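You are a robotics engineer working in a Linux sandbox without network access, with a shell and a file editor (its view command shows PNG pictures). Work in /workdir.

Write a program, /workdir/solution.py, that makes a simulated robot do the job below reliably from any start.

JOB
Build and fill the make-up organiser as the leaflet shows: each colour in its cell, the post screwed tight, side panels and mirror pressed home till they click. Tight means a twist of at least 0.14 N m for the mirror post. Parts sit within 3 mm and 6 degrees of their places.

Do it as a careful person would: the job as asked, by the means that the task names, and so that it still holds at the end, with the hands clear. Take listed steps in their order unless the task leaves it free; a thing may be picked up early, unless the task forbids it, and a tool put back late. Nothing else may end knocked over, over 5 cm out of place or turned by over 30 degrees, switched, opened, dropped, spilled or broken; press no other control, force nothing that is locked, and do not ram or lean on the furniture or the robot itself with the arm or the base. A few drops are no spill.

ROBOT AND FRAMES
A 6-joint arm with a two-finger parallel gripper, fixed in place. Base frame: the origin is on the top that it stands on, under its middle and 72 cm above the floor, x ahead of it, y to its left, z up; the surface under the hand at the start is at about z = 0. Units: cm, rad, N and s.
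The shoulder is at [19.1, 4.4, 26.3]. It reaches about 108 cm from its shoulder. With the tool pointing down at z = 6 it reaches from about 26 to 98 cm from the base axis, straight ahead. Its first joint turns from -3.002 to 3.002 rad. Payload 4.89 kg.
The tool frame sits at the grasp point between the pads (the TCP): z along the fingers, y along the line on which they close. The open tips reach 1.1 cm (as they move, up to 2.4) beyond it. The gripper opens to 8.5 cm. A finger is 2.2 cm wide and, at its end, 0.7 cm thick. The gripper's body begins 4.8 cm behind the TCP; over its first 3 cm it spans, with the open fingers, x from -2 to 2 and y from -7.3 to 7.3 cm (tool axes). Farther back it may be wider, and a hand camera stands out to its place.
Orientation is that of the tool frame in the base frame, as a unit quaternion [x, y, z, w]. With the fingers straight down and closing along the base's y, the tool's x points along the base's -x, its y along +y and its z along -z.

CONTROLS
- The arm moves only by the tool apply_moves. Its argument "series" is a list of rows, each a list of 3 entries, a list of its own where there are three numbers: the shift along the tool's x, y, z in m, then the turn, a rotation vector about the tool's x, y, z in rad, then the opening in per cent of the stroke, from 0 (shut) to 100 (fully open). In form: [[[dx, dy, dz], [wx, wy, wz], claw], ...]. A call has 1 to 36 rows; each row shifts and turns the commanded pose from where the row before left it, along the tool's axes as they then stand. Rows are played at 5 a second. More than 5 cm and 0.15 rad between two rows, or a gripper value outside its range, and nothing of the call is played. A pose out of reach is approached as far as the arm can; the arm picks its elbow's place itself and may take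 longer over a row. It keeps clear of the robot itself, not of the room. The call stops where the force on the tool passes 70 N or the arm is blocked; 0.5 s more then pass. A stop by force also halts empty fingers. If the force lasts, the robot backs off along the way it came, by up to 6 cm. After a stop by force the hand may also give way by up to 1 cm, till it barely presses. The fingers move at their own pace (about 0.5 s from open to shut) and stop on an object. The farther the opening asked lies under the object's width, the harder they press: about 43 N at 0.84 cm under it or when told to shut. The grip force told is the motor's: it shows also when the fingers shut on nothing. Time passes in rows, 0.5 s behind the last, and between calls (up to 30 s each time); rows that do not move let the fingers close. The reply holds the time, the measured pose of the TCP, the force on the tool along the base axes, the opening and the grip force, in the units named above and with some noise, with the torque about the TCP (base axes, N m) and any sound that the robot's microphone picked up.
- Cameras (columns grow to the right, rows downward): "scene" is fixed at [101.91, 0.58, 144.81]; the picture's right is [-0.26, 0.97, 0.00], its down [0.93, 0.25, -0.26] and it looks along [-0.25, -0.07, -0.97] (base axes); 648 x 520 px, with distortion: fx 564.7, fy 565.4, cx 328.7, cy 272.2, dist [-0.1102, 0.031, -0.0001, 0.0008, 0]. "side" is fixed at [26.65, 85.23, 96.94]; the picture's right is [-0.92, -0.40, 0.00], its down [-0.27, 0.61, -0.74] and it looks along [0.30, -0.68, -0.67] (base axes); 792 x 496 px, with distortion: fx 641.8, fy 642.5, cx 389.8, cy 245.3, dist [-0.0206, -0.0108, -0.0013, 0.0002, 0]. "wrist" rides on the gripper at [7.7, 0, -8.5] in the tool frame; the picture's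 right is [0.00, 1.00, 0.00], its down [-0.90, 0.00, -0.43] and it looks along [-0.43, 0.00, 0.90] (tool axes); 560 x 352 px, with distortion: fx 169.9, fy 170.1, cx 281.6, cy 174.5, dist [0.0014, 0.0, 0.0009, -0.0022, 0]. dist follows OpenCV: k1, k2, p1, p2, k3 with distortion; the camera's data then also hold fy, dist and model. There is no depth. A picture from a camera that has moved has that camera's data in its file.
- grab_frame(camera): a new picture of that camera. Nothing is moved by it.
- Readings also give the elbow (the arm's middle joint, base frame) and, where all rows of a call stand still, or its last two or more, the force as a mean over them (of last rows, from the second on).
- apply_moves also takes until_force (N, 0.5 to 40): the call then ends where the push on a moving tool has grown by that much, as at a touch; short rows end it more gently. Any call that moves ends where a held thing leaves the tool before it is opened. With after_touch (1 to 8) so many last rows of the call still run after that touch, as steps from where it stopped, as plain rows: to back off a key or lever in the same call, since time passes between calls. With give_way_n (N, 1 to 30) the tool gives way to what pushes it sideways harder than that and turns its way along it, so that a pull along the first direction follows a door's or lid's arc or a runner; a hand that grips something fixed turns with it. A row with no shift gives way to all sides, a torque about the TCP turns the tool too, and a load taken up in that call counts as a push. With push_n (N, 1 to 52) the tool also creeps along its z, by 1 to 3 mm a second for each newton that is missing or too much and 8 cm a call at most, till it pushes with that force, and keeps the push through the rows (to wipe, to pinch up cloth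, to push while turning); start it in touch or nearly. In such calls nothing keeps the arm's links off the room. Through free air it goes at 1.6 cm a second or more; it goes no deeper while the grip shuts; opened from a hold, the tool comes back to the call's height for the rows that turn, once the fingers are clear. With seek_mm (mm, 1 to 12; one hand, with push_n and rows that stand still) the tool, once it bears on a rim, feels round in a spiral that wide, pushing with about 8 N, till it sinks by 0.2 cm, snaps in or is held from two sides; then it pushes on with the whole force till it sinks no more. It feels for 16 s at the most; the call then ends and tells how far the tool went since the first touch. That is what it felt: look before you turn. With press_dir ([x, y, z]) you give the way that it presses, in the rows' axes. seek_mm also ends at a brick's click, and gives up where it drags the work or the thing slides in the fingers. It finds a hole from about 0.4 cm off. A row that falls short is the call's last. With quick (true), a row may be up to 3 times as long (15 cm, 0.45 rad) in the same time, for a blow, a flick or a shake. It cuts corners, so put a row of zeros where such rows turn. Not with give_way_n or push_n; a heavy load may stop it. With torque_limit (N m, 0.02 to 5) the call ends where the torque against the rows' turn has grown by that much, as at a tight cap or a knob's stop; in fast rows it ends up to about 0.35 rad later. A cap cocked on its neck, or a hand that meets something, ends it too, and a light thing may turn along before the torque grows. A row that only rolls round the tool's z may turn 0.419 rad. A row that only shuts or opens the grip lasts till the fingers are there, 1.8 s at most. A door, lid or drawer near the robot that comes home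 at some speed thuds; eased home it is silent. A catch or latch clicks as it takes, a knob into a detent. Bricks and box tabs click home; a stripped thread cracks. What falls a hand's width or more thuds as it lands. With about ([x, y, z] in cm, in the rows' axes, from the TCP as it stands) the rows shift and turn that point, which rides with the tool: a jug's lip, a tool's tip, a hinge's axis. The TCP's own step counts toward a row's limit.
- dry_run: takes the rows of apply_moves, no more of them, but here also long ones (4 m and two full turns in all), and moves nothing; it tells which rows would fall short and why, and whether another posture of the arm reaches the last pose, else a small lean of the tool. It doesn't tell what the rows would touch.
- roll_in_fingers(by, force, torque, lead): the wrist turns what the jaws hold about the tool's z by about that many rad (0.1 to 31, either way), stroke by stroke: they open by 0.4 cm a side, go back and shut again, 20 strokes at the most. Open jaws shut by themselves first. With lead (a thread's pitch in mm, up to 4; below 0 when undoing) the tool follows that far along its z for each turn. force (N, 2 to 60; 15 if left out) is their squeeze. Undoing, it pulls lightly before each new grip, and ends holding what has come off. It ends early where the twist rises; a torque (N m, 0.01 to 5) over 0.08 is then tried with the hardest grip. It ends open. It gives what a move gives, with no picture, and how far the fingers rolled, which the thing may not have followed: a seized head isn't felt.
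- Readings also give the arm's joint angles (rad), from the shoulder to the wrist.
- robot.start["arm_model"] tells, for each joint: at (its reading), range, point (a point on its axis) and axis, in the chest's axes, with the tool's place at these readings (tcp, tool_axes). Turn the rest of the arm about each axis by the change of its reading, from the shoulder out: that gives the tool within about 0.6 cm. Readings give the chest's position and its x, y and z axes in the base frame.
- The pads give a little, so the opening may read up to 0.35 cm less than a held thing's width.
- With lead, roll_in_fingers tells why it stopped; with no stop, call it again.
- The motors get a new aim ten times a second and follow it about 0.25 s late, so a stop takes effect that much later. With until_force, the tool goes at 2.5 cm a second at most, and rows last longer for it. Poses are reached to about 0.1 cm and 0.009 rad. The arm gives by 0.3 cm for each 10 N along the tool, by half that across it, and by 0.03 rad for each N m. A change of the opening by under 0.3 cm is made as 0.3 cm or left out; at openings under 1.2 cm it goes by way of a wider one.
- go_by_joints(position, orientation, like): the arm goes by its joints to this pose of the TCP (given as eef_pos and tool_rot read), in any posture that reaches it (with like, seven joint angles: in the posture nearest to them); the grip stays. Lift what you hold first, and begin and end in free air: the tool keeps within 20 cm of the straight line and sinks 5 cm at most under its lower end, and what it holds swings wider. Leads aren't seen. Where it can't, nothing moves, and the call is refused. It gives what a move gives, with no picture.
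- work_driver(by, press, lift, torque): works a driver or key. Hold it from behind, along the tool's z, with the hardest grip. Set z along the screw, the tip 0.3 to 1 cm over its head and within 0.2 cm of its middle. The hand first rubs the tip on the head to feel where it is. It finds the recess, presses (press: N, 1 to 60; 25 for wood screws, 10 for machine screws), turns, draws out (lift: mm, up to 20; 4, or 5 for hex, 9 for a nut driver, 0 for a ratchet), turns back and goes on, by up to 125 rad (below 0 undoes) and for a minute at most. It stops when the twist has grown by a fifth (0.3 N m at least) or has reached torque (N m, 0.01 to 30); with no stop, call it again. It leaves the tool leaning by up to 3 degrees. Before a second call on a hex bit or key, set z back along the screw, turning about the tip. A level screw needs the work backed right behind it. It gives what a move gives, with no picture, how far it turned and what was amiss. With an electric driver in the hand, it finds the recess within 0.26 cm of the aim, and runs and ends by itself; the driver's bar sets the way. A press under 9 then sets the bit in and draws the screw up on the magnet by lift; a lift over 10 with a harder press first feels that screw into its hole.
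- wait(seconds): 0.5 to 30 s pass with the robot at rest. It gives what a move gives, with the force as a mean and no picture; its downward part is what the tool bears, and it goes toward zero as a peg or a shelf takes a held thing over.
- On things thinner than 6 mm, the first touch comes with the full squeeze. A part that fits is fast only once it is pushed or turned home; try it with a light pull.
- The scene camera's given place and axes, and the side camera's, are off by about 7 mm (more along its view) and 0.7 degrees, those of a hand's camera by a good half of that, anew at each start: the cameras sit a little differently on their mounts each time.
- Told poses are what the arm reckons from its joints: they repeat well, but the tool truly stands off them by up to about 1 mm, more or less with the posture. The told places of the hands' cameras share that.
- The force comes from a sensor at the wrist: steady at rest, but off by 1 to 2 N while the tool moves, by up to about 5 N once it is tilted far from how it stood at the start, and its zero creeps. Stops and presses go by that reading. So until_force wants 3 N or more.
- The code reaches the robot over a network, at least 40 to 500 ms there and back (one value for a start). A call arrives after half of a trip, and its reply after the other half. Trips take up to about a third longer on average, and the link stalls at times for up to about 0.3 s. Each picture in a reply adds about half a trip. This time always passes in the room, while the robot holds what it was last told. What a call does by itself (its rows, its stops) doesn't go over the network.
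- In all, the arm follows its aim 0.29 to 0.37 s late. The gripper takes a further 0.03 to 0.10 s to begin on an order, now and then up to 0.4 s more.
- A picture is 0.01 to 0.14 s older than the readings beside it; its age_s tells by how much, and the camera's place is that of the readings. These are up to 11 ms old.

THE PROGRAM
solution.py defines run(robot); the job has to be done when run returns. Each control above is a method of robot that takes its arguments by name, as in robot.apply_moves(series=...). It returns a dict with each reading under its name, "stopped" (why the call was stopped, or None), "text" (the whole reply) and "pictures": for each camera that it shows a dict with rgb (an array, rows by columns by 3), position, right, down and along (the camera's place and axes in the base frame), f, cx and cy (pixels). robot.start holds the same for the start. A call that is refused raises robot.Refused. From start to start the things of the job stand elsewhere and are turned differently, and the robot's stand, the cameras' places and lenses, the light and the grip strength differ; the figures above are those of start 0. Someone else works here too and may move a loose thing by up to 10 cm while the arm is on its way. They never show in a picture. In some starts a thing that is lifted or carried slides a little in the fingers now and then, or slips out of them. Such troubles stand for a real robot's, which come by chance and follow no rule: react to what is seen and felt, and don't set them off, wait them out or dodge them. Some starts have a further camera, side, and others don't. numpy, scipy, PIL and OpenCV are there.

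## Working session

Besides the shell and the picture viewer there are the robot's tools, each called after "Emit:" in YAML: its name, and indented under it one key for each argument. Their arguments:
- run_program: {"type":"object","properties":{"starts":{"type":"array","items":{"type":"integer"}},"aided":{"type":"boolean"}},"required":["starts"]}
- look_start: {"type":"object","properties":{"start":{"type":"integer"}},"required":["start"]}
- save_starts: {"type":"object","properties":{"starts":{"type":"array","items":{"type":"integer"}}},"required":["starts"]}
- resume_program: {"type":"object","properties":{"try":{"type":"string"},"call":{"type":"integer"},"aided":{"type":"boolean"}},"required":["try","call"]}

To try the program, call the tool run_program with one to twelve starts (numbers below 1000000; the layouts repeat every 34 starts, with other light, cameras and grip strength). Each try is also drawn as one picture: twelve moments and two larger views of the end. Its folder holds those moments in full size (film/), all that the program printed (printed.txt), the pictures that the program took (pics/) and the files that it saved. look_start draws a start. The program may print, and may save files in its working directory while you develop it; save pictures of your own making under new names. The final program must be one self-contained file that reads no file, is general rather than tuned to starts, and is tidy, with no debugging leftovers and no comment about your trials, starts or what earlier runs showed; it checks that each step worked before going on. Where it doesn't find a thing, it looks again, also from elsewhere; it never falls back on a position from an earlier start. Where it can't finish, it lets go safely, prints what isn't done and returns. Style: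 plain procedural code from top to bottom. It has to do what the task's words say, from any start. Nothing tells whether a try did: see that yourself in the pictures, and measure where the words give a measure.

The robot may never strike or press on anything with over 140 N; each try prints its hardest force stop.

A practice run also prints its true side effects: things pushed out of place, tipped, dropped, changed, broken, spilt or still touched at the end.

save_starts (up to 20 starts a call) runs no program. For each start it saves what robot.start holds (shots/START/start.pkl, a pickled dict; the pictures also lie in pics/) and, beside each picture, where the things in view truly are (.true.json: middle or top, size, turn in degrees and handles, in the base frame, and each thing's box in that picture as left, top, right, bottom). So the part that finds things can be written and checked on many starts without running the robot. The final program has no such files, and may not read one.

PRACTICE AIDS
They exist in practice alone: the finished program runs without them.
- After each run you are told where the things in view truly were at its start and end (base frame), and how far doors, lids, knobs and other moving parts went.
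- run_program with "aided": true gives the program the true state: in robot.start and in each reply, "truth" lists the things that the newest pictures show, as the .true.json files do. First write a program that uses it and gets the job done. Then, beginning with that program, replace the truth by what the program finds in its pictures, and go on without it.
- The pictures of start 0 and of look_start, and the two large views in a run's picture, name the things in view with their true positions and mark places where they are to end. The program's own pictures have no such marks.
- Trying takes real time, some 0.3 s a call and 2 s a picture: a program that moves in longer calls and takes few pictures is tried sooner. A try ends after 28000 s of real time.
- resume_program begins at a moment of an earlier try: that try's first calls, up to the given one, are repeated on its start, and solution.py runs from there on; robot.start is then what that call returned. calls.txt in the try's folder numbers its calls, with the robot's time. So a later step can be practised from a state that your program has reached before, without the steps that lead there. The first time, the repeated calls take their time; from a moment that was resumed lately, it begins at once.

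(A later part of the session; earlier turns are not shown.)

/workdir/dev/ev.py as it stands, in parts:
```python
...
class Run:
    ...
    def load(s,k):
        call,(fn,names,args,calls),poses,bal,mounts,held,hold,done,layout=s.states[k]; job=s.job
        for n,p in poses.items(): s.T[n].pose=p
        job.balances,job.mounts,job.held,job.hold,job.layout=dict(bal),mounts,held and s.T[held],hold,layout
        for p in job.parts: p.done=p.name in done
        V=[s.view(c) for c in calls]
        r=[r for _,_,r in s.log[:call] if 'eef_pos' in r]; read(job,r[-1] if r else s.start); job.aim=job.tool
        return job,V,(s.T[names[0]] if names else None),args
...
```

Emit:
run_program:
  starts: [114,115,116,117,118,119,120,121,122,123]
  aided: false

```text
start 114: the program ran to its end; ended at 1268 s after 559 calls; force stops 0; side effects: none; picture: runs/020_start114/film.png
truly, at the start (base frame, cm): organiser base middle [28.1, -47.7, 1.8], turned 88.0 degrees; long divider middle [20.0, -77.5, 2.4], turned 90.0 degrees; short divider middle [27.5, -86.0, 2.4], turned 180.0 degrees; short divider middle [27.5, -69.0, 2.4], turned 180.0 degrees; nail varnish bottle middle [41.0, -77.5, 4.4], turned 90.0 degrees; nail varnish bottle middle [27.5, -80.5, 4.4], turned 90.0 degrees; nail varnish bottle middle [37.9, -95.6, 1.5], turned 180.0 degrees; nail varnish bottle middle [27.5, -74.5, 4.4], turned 90.0 degrees; nail varnish bottle middle [43.3, -70.4, 4.4], turned 52.0 degrees; nail varnish bottle middle [35.5, -70.9, 4.4], turned -79.0 degrees; top panel middle [43.3, -19.9, 2.0], turned 24.0 degrees; little drawer middle [41.6, -6.3, 2.8], turned -95.0 degrees; ring dish middle [30.7, -15.2, 2.2], turned 89.0 degrees; brush cup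 middle [27.0, -6.0, 4.5], turned 1.0 degrees; side panel middle [30.5, -25.9, 3.8], turned 89.0 degrees; side panel middle [30.6, -20.9, 3.8], turned 89.0 degrees
truly, at the end (base frame, cm): organiser base middle [28.0, -47.7, 1.8], turned 88.0 degrees; long divider middle [29.7, -55.8, 2.9], turned 88.0 degrees; short divider middle [29.6, -57.7, 2.9], turned 178.0 degrees; short divider middle [29.8, -54.0, 2.9], turned 178.0 degrees; nail varnish bottle middle [27.9, -59.4, 4.9], turned 96.0 degrees; nail varnish bottle middle [28.0, -55.7, 4.9], turned 141.0 degrees; nail varnish bottle middle [27.9, -51.9, 4.9], turned 152.0 degrees; nail varnish bottle middle [31.6, -59.6, 4.9], turned 95.0 degrees; nail varnish bottle middle [31.6, -55.9, 4.9], turned 38.0 degrees; nail varnish bottle middle [31.7, -52.1, 4.9], turned -86.0 degrees; top panel middle [30.7, -44.3, 6.1], turned 88.0 degrees; little drawer middle [31.7, -44.4, 3.3], turned 88.0 degrees; ring dish middle [30.7, -44.4, 7.5], turned 69.0 degrees; brush cup middle [30.9, -36.3, 5.0], turned 14.0 degrees; side panel middle [30.6, -47.6, 3.5], turned 88.0 degrees; side panel middle [30.8, -41.2, 3.5], turned 88.0 degrees
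top panel: it slipped out of the fingers
drawer: it slipped out of the fingers
The organiser is built and filled.

start 115: the program ran to its end; ended at 1149 s after 507 calls; force stops 0; side effects: none; picture: runs/020_start115/film.png
truly, at the start (base frame, cm): organiser base middle [60.1, -13.4, 1.8], turned 135.0 degrees; long divider middle [74.9, -41.4, 2.4], turned 138.0 degrees; short divider middle [86.2, -41.4, 2.4], turned -132.0 degrees; short divider middle [73.5, -30.1, 2.4], turned -132.0 degrees; nail varnish bottle middle [88.8, -25.7, 4.4], turned 138.0 degrees; nail varnish bottle middle [82.1, -37.8, 4.4], turned 138.0 degrees; nail varnish bottle middle [86.8, -19.4, 4.4], turned -53.0 degrees; nail varnish bottle middle [77.6, -33.8, 4.4], turned 138.0 degrees; nail varnish bottle middle [98.7, -32.6, 4.4], turned 8.0 degrees; nail varnish bottle middle [89.7, -33.9, 4.4], turned -99.0 degrees; top panel middle [56.5, 8.3, 1.7], turned 114.0 degrees; little drawer middle [41.8, 20.4, 2.8], turned 135.0 degrees; ring dish middle [38.9, 10.0, 2.2], turned 135.0 degrees; brush cup middle [34.1, 15.9, 4.5], turned 82.0 degrees; side panel middle [46.4, 2.5, 3.8], turned 135.0 degrees; side panel middle [42.9, 6.0, 3.8], turned 135.0 degrees
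truly, at the end (base frame, cm): organiser base middle [60.0, -13.5, 1.8], turned 135.0 degrees; long divider middle [67.1, -17.9, 2.9], turned 135.0 degrees; short divider middle [65.8, -16.6, 2.9], turned -135.0 degrees; short divider middle [68.4, -19.3, 2.9], turned -135.0 degrees; nail varnish bottle middle [68.4, -21.9, 4.9], turned 131.0 degrees; nail varnish bottle middle [65.7, -19.2, 4.9], turned 139.0 degrees; nail varnish bottle middle [63.1, -16.5, 4.9], turned -50.0 degrees; nail varnish bottle middle [71.3, -19.2, 4.9], turned 159.0 degrees; nail varnish bottle middle [68.3, -16.6, 4.9], turned -14.0 degrees; nail varnish bottle middle [65.7, -13.8, 4.9], turned 99.0 degrees; top panel middle [59.5, -9.3, 6.1], turned 134.0 degrees; little drawer middle [60.2, -8.6, 3.3], turned 135.0 degrees; ring dish middle [59.4, -9.3, 7.5], turned 124.0 degrees; brush cup middle [53.8, -3.6, 5.0], turned 63.0 degrees; side panel middle [61.8, -11.5, 3.5], turned 135.0 degrees; side panel middle [57.2, -7.0, 3.5], turned 135.0 degrees
red bottle: it slipped out of the fingers
yellow bottle: it slipped out of the fingers
mirror: it does not go in
The organiser is built and filled.

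start 116: the program ran to its end; ended at 1108 s after 481 calls; force stops 0; side effects: none; picture: runs/020_start116/film.png
truly, at the start (base frame, cm): organiser base middle [60.1, -13.4, 1.8], turned 135.0 degrees; long divider middle [74.8, -40.6, 2.4], turned 132.0 degrees; short divider middle [86.1, -41.9, 2.4], turned -138.0 degrees; short divider middle [74.7, -29.3, 2.4], turned -138.0 degrees; nail varnish bottle middle [90.4, -26.6, 4.4], turned 132.0 degrees; nail varnish bottle middle [82.4, -37.8, 4.4], turned 132.0 degrees; nail varnish bottle middle [86.9, -21.0, 4.4], turned -44.0 degrees; nail varnish bottle middle [92.2, -36.8, 4.4], turned -43.0 degrees; nail varnish bottle middle [88.6, -11.2, 1.5], turned 131.0 degrees; nail varnish bottle middle [96.0, -33.2, 4.4], turned 97.0 degrees; top panel middle [54.2, 11.0, 2.3], turned 20.0 degrees; little drawer middle [44.0, 24.3, 2.8], turned 116.0 degrees; ring dish middle [39.1, 11.1, 2.2], turned 135.0 degrees; brush cup middle [32.2, 14.5, 4.5], turned 135.0 degrees; side panel middle [46.7, 3.5, 3.8], turned 135.0 degrees; side panel middle [43.1, 7.1, 3.8], turned 135.0 degrees
truly, at the end (base frame, cm): organiser base middle [60.1, -13.5, 1.8], turned 135.0 degrees; long divider middle [67.1, -18.0, 2.9], turned 135.0 degrees; short divider middle [68.5, -19.3, 2.9], turned -135.0 degrees; short divider middle [65.8, -16.6, 2.9], turned -135.0 degrees; nail varnish bottle middle [68.5, -21.9, 4.9], turned 133.0 degrees; nail varnish bottle middle [65.8, -19.3, 4.9], turned 124.0 degrees; nail varnish bottle middle [63.1, -16.6, 4.9], turned -41.0 degrees; nail varnish bottle middle [71.0, -19.3, 4.9], turned -69.0 degrees; nail varnish bottle middle [68.5, -16.7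, 4.9], turned 50.0 degrees; nail varnish bottle middle [65.9, -14.0, 4.9], turned 106.0 degrees; top panel middle [59.5, -9.3, 6.1], turned -45.0 degrees; little drawer middle [60.2, -8.6, 3.3], turned 135.0 degrees; ring dish middle [59.5, -9.2, 7.5], turned 120.0 degrees; brush cup middle [53.9, -3.5, 5.0], turned 85.0 degrees; side panel middle [61.8, -11.5, 3.5], turned 135.0 degrees; side panel middle [57.3, -7.0, 3.5], turned 134.0 degrees
drawer: it does not show where it was
The organiser is built and filled.

start 117: the program ran to its end; ended at 2971 s after 1126 calls; force stops 0; side effects: none; picture: runs/020_start117/film.png
truly, at the start (base frame, cm): organiser base middle [63.6, -9.9, 1.8], turned 135.0 degrees; long divider middle [79.6, -37.1, 2.4], turned 135.0 degrees; short divider middle [90.9, -37.8, 2.4], turned -135.0 degrees; short divider middle [78.8, -25.8, 2.4], turned -135.0 degrees; nail varnish bottle middle [94.4, -22.3, 4.4], turned 135.0 degrees; nail varnish bottle middle [87.0, -33.9, 4.4], turned 135.0 degrees; nail varnish bottle middle [81.2, -10.1, 1.5], turned -133.0 degrees; nail varnish bottle middle [82.7, -29.7, 4.4], turned 135.0 degrees; nail varnish bottle middle [104.4, -27.8, 4.4], turned -36.0 degrees; nail varnish bottle middle [88.3, -24.0, 4.4], turned 48.0 degrees; top panel middle [56.8, 16.2, 2.3], turned 61.0 degrees; little drawer middle [42.3, 28.5, 2.8], turned -161.0 degrees; ring dish middle [42.6, 14.6, 2.2], turned 135.0 degrees; brush cup middle [37.4, 20.6, 4.5], turned -91.0 degrees; side panel middle [50.2, 7.1, 3.8], turned 135.0 degrees; side panel middle [46.7, 10.6, 3.8], turned 135.0 degrees
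truly, at the end (base frame, cm): organiser base middle [67.3, -22.6, 1.8], turned 142.0 degrees; long divider middle [74.8, -26.1, 2.9], turned 142.0 degrees; short divider middle [76.3, -27.2, 2.9], turned -128.0 degrees; short divider middle [73.3, -24.9, 2.9], turned -128.0 degrees; nail varnish bottle middle [76.6, -30.0, 4.9], turned 127.0 degrees; nail varnish bottle middle [73.7, -27.6, 4.9], turned 132.0 degrees; nail varnish bottle middle [70.8, -25.3, 4.9], turned -27.0 degrees; nail varnish bottle middle [79.0, -27.0, 4.9], turned 144.0 degrees; nail varnish bottle middle [75.9, -24.5, 4.9], turned -51.0 degrees; nail varnish bottle middle [72.9, -22.3, 4.9], turned 50.0 degrees; top panel middle [66.3, -18.4, 6.1], turned 142.0 degrees; little drawer middle [66.8, -17.7, 3.3], turned 142.0 degrees; ring dish middle [66.2, -18.4, 7.5], turned 51.0 degrees; brush cup middle [59.9, -13.5, 5.0], turned -143.0 degrees; side panel middle [68.7, -20.4, 3.5], turned 142.0 degrees; side panel middle [63.7, -16.4, 3.5], turned 142.0 degrees
right short divider: it does not sit in its place
top panel: the fingers did not close on it as they should
drawer: it does not go in
drawer: it does not sit in its place
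teal bottle: it does not show where it was
teal bottle: it does not show where it was
brush cup: it does not show where it was
mirror post: it slipped out of the fingers
mirror post: it does not show where it was
mirror post: the fingers did not close on it as they should
The organiser is built and filled.

start 118: the program ran to its end; ended at 358 s after 188 calls; force stops 0; side effects: none; picture: runs/020_start118/film.png
truly, at the start (base frame, cm): organiser base middle [60.1, -13.4, 1.8], turned 135.0 degrees; long divider middle [75.0, -41.5, 2.4], turned 134.0 degrees; short divider middle [86.3, -42.3, 2.4], turned -136.0 degrees; short divider middle [74.4, -30.2, 2.4], turned -136.0 degrees; nail varnish bottle middle [89.9, -26.8, 4.4], turned 134.0 degrees; nail varnish bottle middle [82.4, -38.4, 4.4], turned 134.0 degrees; nail varnish bottle middle [82.0, -18.4, 4.4], turned -170.0 degrees; nail varnish bottle middle [87.2, -21.1, 4.4], turned 162.0 degrees; nail varnish bottle middle [98.4, -43.0, 1.5], turned 45.0 degrees; nail varnish bottle middle [85.2, -31.5, 4.4], turned 134.0 degrees; top panel middle [58.0, 9.7, 1.6], turned -6.0 degrees; little drawer middle [43.8, 25.1, 2.8], turned -163.0 degrees; ring dish middle [39.1, 11.1, 2.2], turned 135.0 degrees; brush cup middle [35.3, 20.8, 4.5], turned 44.0 degrees; side panel middle [46.7, 3.5, 3.8], turned 135.0 degrees; side panel middle [43.1, 7.1, 3.8], turned 135.0 degrees
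truly, at the end (base frame, cm): organiser base middle [60.1, -13.4, 1.8], turned 135.0 degrees; long divider middle [67.2, -17.8, 2.9], turned 135.0 degrees; short divider middle [68.6, -19.2, 2.9], turned -135.0 degrees; short divider middle [65.8, -16.4, 2.9], turned -135.0 degrees; nail varnish bottle middle [89.9, -26.8, 4.4], turned 134.0 degrees; nail varnish bottle middle [82.4, -38.3, 4.4], turned 134.0 degrees; nail varnish bottle middle [81.9, -18.3, 4.4], turned -170.0 degrees; nail varnish bottle middle [87.2, -21.0, 4.4], turned 162.0 degrees; nail varnish bottle middle [98.4, -43.0, 1.5], turned 45.0 degrees; nail varnish bottle middle [85.1, -31.4, 4.4], turned 134.0 degrees; top panel middle [58.0, 9.7, 1.6], turned -6.0 degrees; little drawer middle [43.8, 25.1, 2.8], turned -163.0 degrees; ring dish middle [39.1, 11.1, 2.2], turned 135.0 degrees; brush cup middle [35.3, 20.8, 4.5], turned 44.0 degrees; side panel middle [46.7, 3.5, 3.8], turned 135.0 degrees; side panel middle [43.1, 7.1, 3.8], turned 135.0 degrees
Cannot go on: the left side panel does not get into its place
Not done: left side panel, right side panel, top panel, drawer, red bottle, pink bottle, orange bottle, blue bottle, teal bottle, yellow bottle, brush cup, ring dish, mirror post, mirror

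start 119: the program ran to its end; ended at 1127 s after 481 calls; force stops 0; side effects: none; picture: runs/020_start119/film.png
truly, at the start (base frame, cm): organiser base middle [60.1, -13.4, 1.8], turned 135.0 degrees; long divider middle [75.6, -40.0, 2.4], turned 134.0 degrees; short divider middle [86.9, -41.0, 2.4], turned -136.0 degrees; short divider middle [75.1, -28.7, 2.4], turned -136.0 degrees; nail varnish bottle middle [90.7, -25.5, 4.4], turned 134.0 degrees; nail varnish bottle middle [83.1, -37.0, 4.4], turned 134.0 degrees; nail varnish bottle middle [86.8, -21.4, 4.4], turned -16.0 degrees; nail varnish bottle middle [78.9, -32.7, 4.4], turned 134.0 degrees; nail varnish bottle middle [98.4, -31.2, 4.4], turned 7.0 degrees; nail varnish bottle middle [92.3, -34.7, 4.4], turned -143.0 degrees; top panel middle [59.7, 11.6, 1.4], turned 13.0 degrees; little drawer middle [39.0, 27.0, 2.6], turned -76.0 degrees; ring dish middle [39.1, 11.1, 2.2], turned 135.0 degrees; brush cup middle [53.5, 24.7, 2.4], turned -49.0 degrees; side panel middle [46.7, 3.5, 3.8], turned 135.0 degrees; side panel middle [43.1, 7.1, 3.8], turned 135.0 degrees
truly, at the end (base frame, cm): organiser base middle [60.0, -13.5, 1.8], turned 135.0 degrees; long divider middle [67.1, -17.8, 2.9], turned 135.0 degrees; short divider middle [68.4, -19.1, 2.9], turned -135.0 degrees; short divider middle [65.8, -16.5, 2.9], turned -135.0 degrees; nail varnish bottle middle [68.4, -21.7, 4.9], turned 134.0 degrees; nail varnish bottle middle [65.8, -19.1, 4.9], turned 121.0 degrees; nail varnish bottle middle [63.1, -16.4, 4.9], turned -21.0 degrees; nail varnish bottle middle [71.2, -19.1, 4.9], turned 142.0 degrees; nail varnish bottle middle [68.5, -16.4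, 4.9], turned 6.0 degrees; nail varnish bottle middle [65.9, -13.8, 4.9], turned -139.0 degrees; top panel middle [59.4, -9.2, 6.1], turned -45.0 degrees; little drawer middle [60.1, -8.5, 3.3], turned 135.0 degrees; ring dish middle [59.5, -9.2, 7.5], turned 108.0 degrees; brush cup middle [53.7, -3.6, 5.0], turned -123.0 degrees; side panel middle [61.7, -11.5, 3.5], turned 135.0 degrees; side panel middle [57.1, -7.0, 3.5], turned 135.0 degrees
mirror: it does not go in
The organiser is built and filled.

start 120: the program ran to its end; ended at 1010 s after 437 calls; force stops 0; side effects: none; picture: runs/020_start120/film.png
truly, at the start (base frame, cm): organiser base middle [60.1, -13.4, 1.8], turned 135.0 degrees; long divider middle [75.0, -41.1, 2.4], turned 137.0 degrees; short divider middle [86.3, -41.5, 2.4], turned -133.0 degrees; short divider middle [73.9, -29.8, 2.4], turned -133.0 degrees; nail varnish bottle middle [89.4, -25.8, 4.4], turned 137.0 degrees; nail varnish bottle middle [82.3, -37.7, 4.4], turned 137.0 degrees; nail varnish bottle middle [84.9, -18.2, 4.4], turned -157.0 degrees; nail varnish bottle middle [77.9, -33.6, 4.4], turned 137.0 degrees; nail varnish bottle middle [95.0, -36.9, 4.4], turned -116.0 degrees; nail varnish bottle middle [96.3, -28.6, 4.4], turned 46.0 degrees; top panel middle [54.3, 15.4, 1.8], turned -114.0 degrees; little drawer middle [39.3, 24.0, 2.8], turned -89.0 degrees; ring dish middle [39.1, 11.1, 2.2], turned 135.0 degrees; brush cup middle [32.2, 14.5, 4.5], turned 135.0 degrees; side panel middle [46.7, 3.5, 3.8], turned 135.0 degrees; side panel middle [43.1, 7.1, 3.8], turned 135.0 degrees
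truly, at the end (base frame, cm): organiser base middle [59.9, -13.5, 1.8], turned 135.0 degrees; long divider middle [67.0, -17.8, 2.9], turned 135.0 degrees; short divider middle [68.3, -19.2, 2.9], turned -135.0 degrees; short divider middle [65.7, -16.5, 2.9], turned -135.0 degrees; nail varnish bottle middle [68.4, -21.7, 4.9], turned 133.0 degrees; nail varnish bottle middle [65.6, -19.1, 4.9], turned 122.0 degrees; nail varnish bottle middle [63.0, -16.4, 4.9], turned -158.0 degrees; nail varnish bottle middle [71.0, -19.1, 4.9], turned 139.0 degrees; nail varnish bottle middle [68.3, -16.6, 4.9], turned -132.0 degrees; nail varnish bottle middle [65.6, -13.9, 4.9], turned 50.0 degrees; top panel middle [59.3, -9.2, 6.1], turned -45.0 degrees; little drawer middle [60.1, -8.5, 3.3], turned 134.0 degrees; ring dish middle [59.3, -9.2, 7.5], turned 88.0 degrees; brush cup middle [53.6, -3.6, 5.0], turned 122.0 degrees; side panel middle [61.6, -11.5, 3.5], turned 135.0 degrees; side panel middle [57.1, -7.0, 3.5], turned 135.0 degrees
top panel: it slipped out of the fingers
The organiser is built and filled.

start 121: the program ran to its end; ended at 1189 s after 564 calls; force stops 0; side effects: none; picture: runs/020_start121/film.png
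truly, at the start (base frame, cm): organiser base middle [63.6, -9.9, 1.8], turned 135.0 degrees; long divider middle [78.1, -37.4, 2.4], turned 132.0 degrees; short divider middle [89.4, -38.6, 2.4], turned -138.0 degrees; short divider middle [77.9, -26.0, 2.4], turned -138.0 degrees; nail varnish bottle middle [93.6, -23.2, 4.4], turned 132.0 degrees; nail varnish bottle middle [85.7, -34.5, 4.4], turned 132.0 degrees; nail varnish bottle middle [85.8, -23.6, 4.4], turned 167.0 degrees; nail varnish bottle middle [90.6, -27.9, 4.4], turned -179.0 degrees; nail varnish bottle middle [102.6, -29.8, 4.4], turned -63.0 degrees; nail varnish bottle middle [99.0, -33.7, 4.4], turned -153.0 degrees; top panel middle [58.5, 13.2, 2.0], turned -125.0 degrees; little drawer middle [44.9, 32.1, 2.8], turned -140.0 degrees; ring dish middle [42.6, 14.6, 2.2], turned 135.0 degrees; brush cup middle [44.0, 22.5, 4.5], turned 34.0 degrees; side panel middle [50.2, 7.1, 3.8], turned 135.0 degrees; side panel middle [46.7, 10.6, 3.8], turned 135.0 degrees
truly, at the end (base frame, cm): organiser base middle [63.1, -10.3, 1.8], turned 136.0 degrees; long divider middle [70.2, -14.6, 2.9], turned 136.0 degrees; short divider middle [71.7, -15.9, 2.9], turned -134.0 degrees; short divider middle [68.9, -13.3, 2.9], turned -134.0 degrees; nail varnish bottle middle [71.7, -18.7, 4.9], turned 132.0 degrees; nail varnish bottle middle [69.2, -16.0, 4.9], turned 140.0 degrees; nail varnish bottle middle [66.3, -13.3, 4.9], turned 159.0 degrees; nail varnish bottle middle [74.4, -15.8, 4.9], turned -176.0 degrees; nail varnish bottle middle [71.5, -13.4, 4.9], turned -36.0 degrees; nail varnish bottle middle [68.9, -10.7, 4.9], turned -144.0 degrees; top panel middle [62.4, -6.1, 6.1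], turned -43.0 degrees; little drawer middle [63.1, -5.4, 3.3], turned 136.0 degrees; ring dish middle [62.5, -6.1, 7.5], turned 114.0 degrees; brush cup middle [56.7, -0.5, 5.0], turned 26.0 degrees; side panel middle [64.7, -8.3, 3.5], turned 136.0 degrees; side panel middle [60.1, -3.9, 3.5], turned 137.0 degrees
right side panel: it does not go in
The organiser is built and filled.

start 122: the program ran to its end; ended at 1487 s after 604 calls; force stops 0; side effects: none; picture: runs/020_start122/film.png
truly, at the start (base frame, cm): organiser base middle [67.2, -6.4, 1.8], turned 135.0 degrees; long divider middle [82.7, -33.9, 2.4], turned 139.0 degrees; short divider middle [94.0, -33.9, 2.4], turned -131.0 degrees; short divider middle [81.2, -22.7, 2.4], turned -131.0 degrees; nail varnish bottle middle [96.5, -18.1, 4.4], turned 139.0 degrees; nail varnish bottle middle [89.9, -30.3, 4.4], turned 139.0 degrees; nail varnish bottle middle [93.3, -23.4, 4.4], turned -175.0 degrees; nail varnish bottle middle [85.3, -26.3, 4.4], turned 139.0 degrees; nail varnish bottle middle [101.3, -28.5, 4.4], turned -162.0 degrees; nail varnish bottle middle [91.0, -8.8, 4.4], turned -169.0 degrees; top panel middle [54.4, 27.4, 1.6], turned 54.0 degrees; little drawer middle [46.4, 32.5, 2.8], turned -127.0 degrees; ring dish middle [46.2, 18.2, 2.2], turned 135.0 degrees; brush cup middle [39.8, 26.1, 4.5], turned 27.0 degrees; side panel middle [53.7, 10.6, 3.8], turned 135.0 degrees; side panel middle [50.2, 14.2, 3.8], turned 135.0 degrees
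truly, at the end (base frame, cm): organiser base middle [85.5, -16.8, 1.8], turned 147.0 degrees; long divider middle [93.3, -19.6, 2.9], turned 147.0 degrees; short divider middle [94.9, -20.6, 2.9], turned -123.0 degrees; short divider middle [91.7, -18.5, 2.9], turned -123.0 degrees; nail varnish bottle middle [95.5, -23.3, 4.9], turned 154.0 degrees; nail varnish bottle middle [92.1, -21.2, 4.9], turned 147.0 degrees; nail varnish bottle middle [89.1, -19.0, 4.9], turned -166.0 degrees; nail varnish bottle middle [97.5, -19.9, 4.9], turned 150.0 degrees; nail varnish bottle middle [94.2, -18.0, 4.9], turned -134.0 degrees; nail varnish bottle middle [91.0, -15.9, 4.9], turned 175.0 degrees; top panel middle [84.1, -12.8, 6.1], turned 147.0 degrees; little drawer middle [84.5, -11.9, 3.3], turned 147.0 degrees; ring dish middle [84.0, -12.8, 7.5], turned 135.0 degrees; brush cup middle [77.3, -8.4, 5.0], turned 3.0 degrees; side panel middle [86.7, -14.5, 3.5], turned 147.0 degrees; side panel middle [81.4, -11.0, 3.5], turned 147.0 degrees
left short divider: it does not sit in its place
pink bottle: it slipped out of the fingers
mirror: the base does not show clearly
mirror: the base does not show clearly
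mirror: it does not show where it was
mirror: it does not show where it was
mirror: there is no way to take it
mirror: there is no way to take it
mirror: there is no way to take it
mirror: there is no way to take it
Cannot go on: the mirror does not get into its place
Not done: mirror

start 123: the program ran to its end; ended at 1222 s after 510 calls; force stops 0; side effects: none; picture: runs/020_start123/film.png
truly, at the start (base frame, cm): organiser base middle [60.1, -13.4, 1.8], turned 135.0 degrees; long divider middle [76.0, -40.6, 2.4], turned 135.0 degrees; short divider middle [87.3, -41.3, 2.4], turned -135.0 degrees; short divider middle [75.3, -29.3, 2.4], turned -135.0 degrees; nail varnish bottle middle [90.9, -25.8, 4.4], turned 135.0 degrees; nail varnish bottle middle [83.4, -37.5, 4.4], turned 135.0 degrees; nail varnish bottle middle [78.7, -14.1, 1.6], turned -126.0 degrees; nail varnish bottle middle [79.2, -33.2, 4.4], turned 135.0 degrees; nail varnish bottle middle [96.8, -32.0, 4.4], turned -154.0 degrees; nail varnish bottle middle [88.4, -31.4, 4.4], turned -115.0 degrees; top panel middle [55.5, 10.2, 1.8], turned -52.0 degrees; little drawer middle [45.1, 21.5, 2.8], turned -24.0 degrees; ring dish middle [38.5, 10.9, 2.2], turned 136.0 degrees; brush cup middle [31.5, 14.1, 4.5], turned 136.0 degrees; side panel middle [46.2, 3.5, 3.8], turned 136.0 degrees; side panel middle [42.6, 7.0, 3.8], turned 136.0 degrees
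truly, at the end (base frame, cm): organiser base middle [60.0, -13.5, 1.8], turned 135.0 degrees; long divider middle [67.1, -17.9, 2.9], turned 135.0 degrees; short divider middle [68.5, -19.2, 2.9], turned -135.0 degrees; short divider middle [65.8, -16.5, 2.9], turned -135.0 degrees; nail varnish bottle middle [68.5, -21.7, 4.9], turned 127.0 degrees; nail varnish bottle middle [65.9, -19.3, 4.9], turned 110.0 degrees; nail varnish bottle middle [63.3, -16.6, 4.9], turned -146.0 degrees; nail varnish bottle middle [71.2, -19.2, 4.9], turned 142.0 degrees; nail varnish bottle middle [68.6, -16.5, 4.9], turned -140.0 degrees; nail varnish bottle middle [65.7, -13.9, 4.9], turned -110.0 degrees; top panel middle [59.5, -9.3, 6.1], turned 135.0 degrees; little drawer middle [60.2, -8.6, 3.3], turned 135.0 degrees; ring dish middle [59.4, -9.2, 7.5], turned 116.0 degrees; brush cup middle [53.8, -3.5, 5.0], turned 154.0 degrees; side panel middle [61.7, -11.5, 3.5], turned 135.0 degrees; side panel middle [57.2, -7.0, 3.5], turned 135.0 degrees
right side panel: there is no way to take it
brush cup: it slipped out of the fingers
mirror: it does not go in
The organiser is built and filled.
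```

```bash
cd /workdir/runs; ls 020_start118 020_start118/pics | head -30; ls 020_start118/pics | wc -l; tail -60 020_start118/calls.txt | cut -c1-260
```

```text
020_start118:
calls.txt
film
film.png
pics
printed.txt
solution.py

020_start118/pics:
000_scene.json
000_scene.png
000_side.json
000_side.png
000_wrist.json
000_wrist.png
001_scene.json
001_scene.png
004_wrist.json
004_wrist.png
008_wrist.json
008_wrist.png
010_wrist.json
010_wrist.png
013_wrist.json
013_wrist.png
015_scene.json
015_scene.png
018_wrist.json
018_wrist.png
020_wrist.json
114
129 255.5 s apply_moves
130 255.6 s grab_frame
131 257.0 s apply_moves
132 260.9 s apply_moves
133 262.1 s apply_moves
134 263.2 s apply_moves
135 265.6 s apply_moves
136 266.8 s apply_moves
137 266.9 s grab_frame
138 268.1 s apply_moves
139 273.6 s apply_moves
140 274.6 s apply_moves
141 275.7 s apply_moves
142 277.5 s apply_moves
143 278.9 s apply_moves
144 279.0 s grab_frame
145 280.7 s apply_moves
146 280.8 s grab_frame
147 284.5 s apply_moves
148 284.6 s grab_frame
149 286.1 s apply_moves
150 286.2 s grab_frame
151 291.7 s apply_moves
152 291.8 s grab_frame
153 293.5 s apply_moves
154 293.6 s grab_frame
155 299.1 s apply_moves
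156 299.2 s grab_frame
157 300.8 s apply_moves
158 300.9 s grab_frame
159 306.4 s apply_moves
160 306.6 s grab_frame
161 308.0 s apply_moves
162 308.2 s grab_frame
163 313.9 s apply_moves
164 314.0 s grab_frame
165 315.4 s apply_moves
166 315.6 s grab_frame
167 321.2 s apply_moves
168 321.3 s grab_frame
169 322.9 s apply_moves
170 323.1 s grab_frame
171 328.4 s apply_moves
172 328.5 s grab_frame
173 329.9 s apply_moves
174 330.9 s apply_moves
175 331.0 s grab_frame
176 336.7 s apply_moves
177 336.8 s grab_frame
178 338.4 s apply_moves
179 338.5 s grab_frame
180 343.9 s apply_moves
181 344.1 s grab_frame
182 345.7 s apply_moves
183 345.9 s grab_frame
184 351.1 s apply_moves
185 351.2 s grab_frame
186 352.8 s apply_moves
187 352.9 s grab_frame
188 358.1 s apply_moves
```

View /workdir/runs/020_start118/film.png

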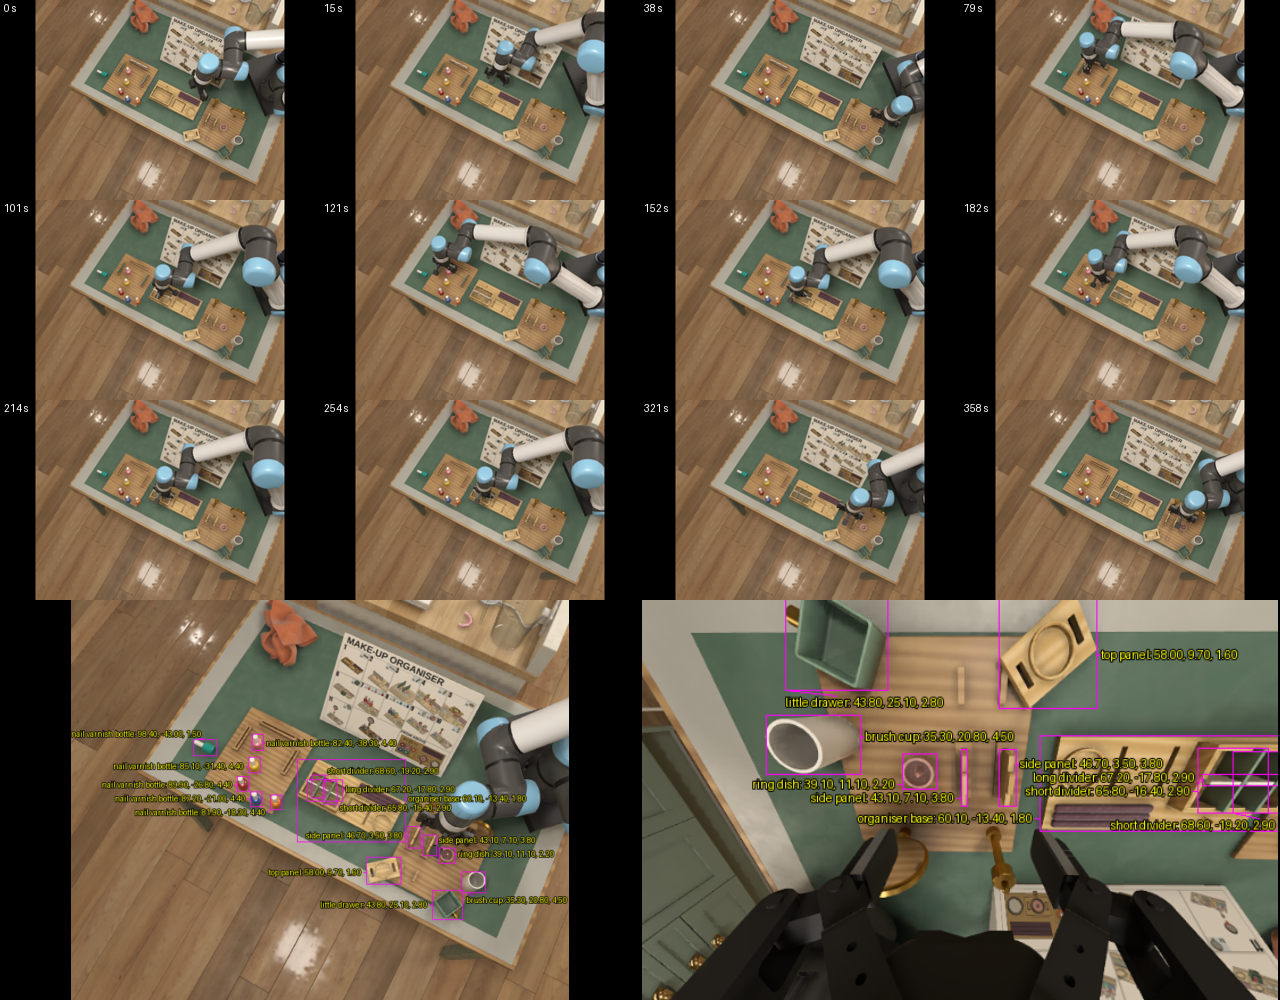

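View /workdir/runs/020_start122/film.png

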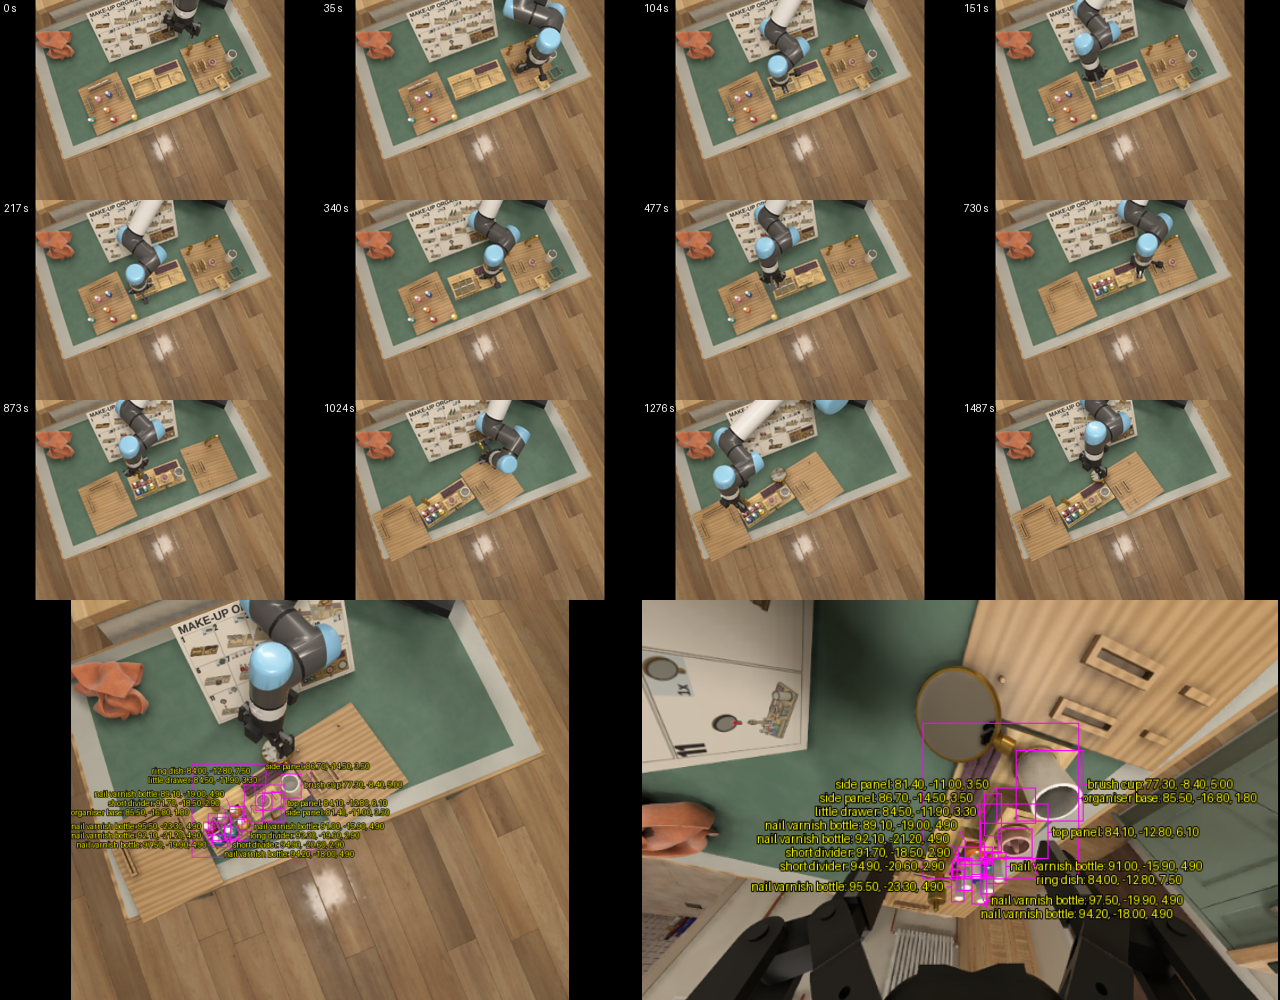

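```bash
cd /workdir/runs/020_start122; awk '$2>860 && $2<1060' calls.txt | awk '{printf "%s:%s:%s ", $1,$2,substr($4,1,5)}'; echo; ls film; ls pics | tail -150 | grep png | tr '\n' ' '; cat pics/$(ls pics | grep json | tail -1)
```

```text
413:872.5:roll_ 414:919.3:roll_ 415:920.5:apply 416:922.5:apply 417:926.2:apply 418:926.3:grab_ 419:928.0:apply 420:928.1:grab_ 421:934.6:apply 422:939.0:apply 423:940.2:apply 424:942.2:apply 425:949.2:apply 426:950.4:apply 427:950.6:grab_ 428:954.8:apply 429:955.0:grab_ 430:959.6:apply 431:959.8:grab_ 432:966.1:apply 433:967.3:apply 434:969.8:apply 435:971.0:apply 436:972.4:apply 437:974.8:apply 438:976.0:apply 439:977.4:apply 440:979.9:apply 441:981.1:apply 442:982.5:apply 443:984.9:apply 444:986.1:apply 445:987.5:apply 446:990.0:apply 447:991.0:apply 448:992.2:apply 449:994.3:apply 450:996.2:apply 451:996.3:grab_ 452:1001.5:apply 453:1001.6:grab_ 454:1014.4:apply 455:1014.6:grab_ 456:1016.0:apply 457:1016.2:grab_ 458:1024.2:apply 459:1028.6:apply 460:1029.8:apply 461:1031.8:apply 462:1032.8:apply 463:1040.8:apply 464:1041.8:apply 465:1043.0:apply 466:1043.1:grab_ 467:1049.7:apply 468:1049.9:grab_ 469:1054.5:apply 470:1054.7:grab_ 
00_0s.png
01_35s.png
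02_104s.png
03_151s.png
04_217s.png
05_340s.png
06_477s.png
07_730s.png
08_873s.png
09_1024s.png
10_1276s.png
11_1487s.png
367_wrist.png 375_wrist.png 377_wrist.png 379_wrist.png 381_wrist.png 389_wrist.png 396_wrist.png 398_wrist.png 400_wrist.png 402_wrist.png 410_wrist.png 417_wrist.png 419_wrist.png 421_wrist.png 423_wrist.png 430_wrist.png 438_wrist.png 440_wrist.png 442_wrist.png 444_wrist.png 453_wrist.png 466_wrist.png 468_wrist.png 475_wrist.png 477_wrist.png 479_wrist.png 500_wrist.png 502_wrist.png 504_wrist.png 506_wrist.png 516_wrist.png 518_wrist.png 520_wrist.png 529_wrist.png 531_wrist.png 534_wrist.png 536_wrist.png 538_wrist.png 540_wrist.png 571_wrist.png 573_wrist.png 575_wrist.png 577_wrist.png 579_wrist.png 581_wrist.png 595_wrist.png 597_wrist.png 599_wrist.png 601_wrist.png 603_wrist.png 605_wrist.png 608_wrist.png 610_wrist.png 612_wrist.png 614_wrist.png 616_wrist.png 618_wrist.png 620_wrist.png 622_wrist.png 624_wrist.png 627_wrist.png 629_wrist.png 631_wrist.png 633_wrist.png 635_wrist.png 638_wrist.png 640_wrist.png 643_wrist.png 646_wrist.png 648_wrist.png 650_wrist.png 652_wrist.png 654_wrist.png 657_wrist.png 659_wrist.png {"position": [62.99, -13.96, 17.88], "right": [0.2592, 0.9658, -0.0042], "down": [0.7468, -0.1976, 0.6351], "along": [0.6125, -0.1678, -0.7725], "f": 169.9, "cx": 281.6, "cy": 174.5, "fy": 170.1, "dist": [0.0014, 0.0, 0.0009, -0.0022, 0], "model": "radial", "age_s": 0.024}
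```

```bash
cd /workdir/dev; cat ev.py; cat fake.py | head -60; cat replay.py | head -40
```

```text
from dbg import *
import core
class Run:
    def __init__(s,run,n):
        d=glob.glob('/workdir/runs/%03d_start%d'%(run,n))[0]; s.n=n
        s.start,s.log=pickle.load(open(d+'/log.pkl','rb')); s.states=pickle.load(open(d+'/states.pkl','rb'))
        s.job=new_job(Record(start=s.start)); s.T={t.name:t for t in s.job.things}
    def view(s,call):
        job=s.job; r=[r for _,_,r in s.log[:call] if 'eef_pos' in r]; read(job,r[-1] if r else s.start); job.aim=job.tool
        c=s.log[call-1][1]['camera']; return new_view(job,c,s.log[call-1][2]['pictures'][c])
    def load(s,k):
        call,(fn,names,args,calls),poses,bal,mounts,held,hold,done,layout=s.states[k]; job=s.job
        for n,p in poses.items(): s.T[n].pose=p
        job.balances,job.mounts,job.held,job.hold,job.layout=dict(bal),mounts,held and s.T[held],hold,layout
        for p in job.parts: p.done=p.name in done
        V=[s.view(c) for c in calls]
        r=[r for _,_,r in s.log[:call] if 'eef_pos' in r]; read(job,r[-1] if r else s.start); job.aim=job.tool
        return job,V,(s.T[names[0]] if names else None),args
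    def index(s,call,fn,name=''):
        return [k for k,x in enumerate(s.states) if x[0]==call and x[1][0]==fn and (not name or x[1][1][0].replace(' ','').startswith(name))][0]
    def after(s,k,name): return s.states[min(k+1,len(s.states)-1)][2][name]
def explain(job,V,p,q,s=3,size=400):
    o=standing(job,p)+in_hand(job); ims=[]
    for v in V:
        b=unclaimed(v,o,place_of(q,p.middle),p.radius,[(p,q)])
        pts,px,nm=seen_edges(v,p,q,o); im=cv2.resize(np.clip(v.soft*1.15,0,255).astype(np.uint8),None,fx=s,fy=s,interpolation=cv2.INTER_CUBIC)
        if len(px):
            off,w=find_steps(v,px,nm,2); free=in_sight(b,apply(q,pts),[])
            for a,f,o_,w_ in zip((px+.5)*s-.5,free,off,w): cv2.circle(im,tuple(np.round(a).astype(int)),1,(0,80,255) if not f else (0,255,0) if abs(o_)<.75 and w_>.5 else (255,255,0) if abs(o_)<.75 and w_>.1 else (255,0,0),-1)
        c=np.clip((project(v,place_of(q,p.middle))*s).astype(int)-size//2,0,[im.shape[1]-size,im.shape[0]-size]); im=im[c[1]:c[1]+size,c[0]:c[0]+size]
        ims.append(label(im,'sh %.2f ag %.2f m %.2f'%(fit([b],p,q,np.full(6,1e-4),[0],o)[1],agreement(job,[v],[seen_skin(v,p,q,o)],q),merit(job,V,p,q,o))))
    return ims
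if __name__=='__main__':
    ims=[]
    for a in sys.argv[1:]:
        if a[0]=='r': R=Run(*map(int,a[1:].split(':'))); continue
        call,name=a.split(':'); k=R.index(int(call),'find',name); job,V,p,args=R.load(k); ims+=explain(job,V,p,R.after(k,p.name))
    save('/tmp/a.png',grid(ims,4))
# a kinematic stand-in, to catch slips of the pen before a real try
import sys; sys.path[:0]=['/workdir']
import solution as S, numpy as np, camlib
from scipy.spatial.transform import Rotation
class Fake:
    Refused=ValueError
    def __init__(s,n):
        s.start=camlib.start(n); s.T=S.frame(s.start['eef_pos'],Rotation.from_quat(s.start['tool_rot']).as_rotvec()); s.w=8.5; s.arm=S.arm_model(s.start); s.rows=0
    def r(s):
        d=dict(s.start); q,ok=S.solve_joints(s.arm,s.T[None]); d.update({'eef_pos':s.T[:3,3],'tool_rot':Rotation.from_matrix(s.T[:3,:3]).as_quat(),'grip_width':s.w,'joint angles':np.insert(q[0],2,0),'text':'','stopped':None}); d.pop('arm_model'); return d
    def apply_moves(s,series,**k):
        for a,b,c in series:
            assert np.linalg.norm(a)<=.05 and np.linalg.norm(b)<=.15 and 0<=c<=100,(a,b,c)
            s.T=s.T@S.frame(np.array(a)*100,b); s.w=c*.085; s.rows+=1
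        print(len(series),S.twist(s.T).round(1)); return s.r()
    def grab_frame(s,camera):
        p=dict(s.start['pictures'][camera]); return {'pictures':{camera:p}}
    def roll_in_fingers(s,**k): return s.r()
if __name__=='__main__': S.run(Fake(int(sys.argv[1])))
from dbg import *
import core
class Replay:
    """gives back the logged replies in order; moves are ignored"""
    def __init__(s,run,n):
        s.start,s.log=pickle.load(open(glob.glob('/workdir/runs/%03d_start%d'%(run,n))[0]+'/log.pkl','rb')); s.i=0
    def grab_frame(s,camera):
        while s.log[s.i][0]!='grab_frame':
            read(s.job,s.log[s.i][2]); s.job.aim=s.job.tool; s.i+=1
        assert s.log[s.i][1]['camera']==camera
        s.i+=1; return s.log[s.i-1][2]
def surveyed(run,n):
    r=Replay(run,n); job=new_job(r); r.job=job
    old=core.travel,core.vantage; core.travel=lambda *a:0; core.vantage=lambda *a:0
    calibrate(job); survey(job); core.travel,core.vantage=old; return job
NAMES={'long divider':'long divider','short divider':'short divider','side panel':'side panel','top panel':'top panel','drawer':'little drawer','bottle':'nail varnish bottle','brush cup':'brush cup','ring dish':'ring dish'}
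def report(job,n):
    tr=truth(n%34); out=[]
    for t in job.things[3:]:
        nm=[v for k,v in NAMES.items() if t.name.endswith(k)]; e=''
        if t.pose is None: e='LOST'
        elif nm:
            c=[x for x in tr if x['name']==nm[0]]
            if c:
                x=min(c,key=lambda x:norm(x['centre']-place_of(t.pose,t.middle))); d=norm(x['centre']-place_of(t.pose,t.middle)); dt=np.degrees(np.arccos(np.clip(t.pose[2,2],-1,1)))-x['tilt']
                if d>.35 or abs(dt)>5: e='!%.1f/%.0f'%(d,dt)
        elif t.name in('left board','right board','mirror'):
            a=heading_of(inv(job.base.pose)@t.pose)
            if abs(a)>.15 or t.pose[2,2]<.99: e='!yaw%.1f'%a
        out.append('%s %d%s'%(''.join(w[:3] for w in t.name.replace(' bottle','').split()[:2]),100*t.merit,e))
    print(n,' '.join(out))
if __name__=='__main__':
    ims=[]
    for a in sys.argv[1:]:
        run,n=map(int,a.split(':')); t=time.time(); job=surveyed(run,n); print(round(time.time()-t),end='s '); report(job,n)
        if len(ims)<8: ims+=[draw(v,standing(job),1.6,others=standing(job),block=False)[:400] for k in(-1,1) for v in job.surveyed[k] if v.camera=='wrist']
    save('/tmp/a.png',grid(ims,2))
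```

```bash
cd /workdir/dev; cat > sheet.py <<'E'
import sys,glob,json,os,cv2,numpy as np
def pics(run,n):
    d='/workdir/runs/%03d_start%d'%(run,n)
    calls=[(int(l.split()[0]),float(l.split()[1])) for l in open(d+'/calls.txt') if 'grab_frame' in l]
    files=sorted(f for f in glob.glob(d+'/pics/*.png') if not os.path.basename(f).startswith('000'))
    files.sort(key=lambda f:int(os.path.basename(f).split('_')[0]))
    assert len(files)==len(calls),(len(files),len(calls))
    return [(c,t,f) for (c,t),f in zip(calls,files)]
if __name__=='__main__':
    run,n,a,b=map(int,sys.argv[1:5]); cols=int(sys.argv[5]) if len(sys.argv)>5 else 3; ims=[]
    for c,t,f in pics(run,n):
        if a<=c<=b:
            im=cv2.resize(cv2.imread(f),(560,352)); j=json.load(open(f[:-3]+'json'))
            cv2.putText(im,'%d %.0fs %s'%(c,t,np.round(j['position'],1)),(4,345),0,.55,(0,255,255),2); ims.append(im)
    while len(ims)%cols: ims.append(0*ims[0])
    cv2.imwrite('/tmp/a.png',np.vstack([np.hstack(ims[i:i+cols]) for i in range(0,len(ims),cols)])); print(len(ims))
E
python sheet.py 20 122 415 470
```

```text
12
```

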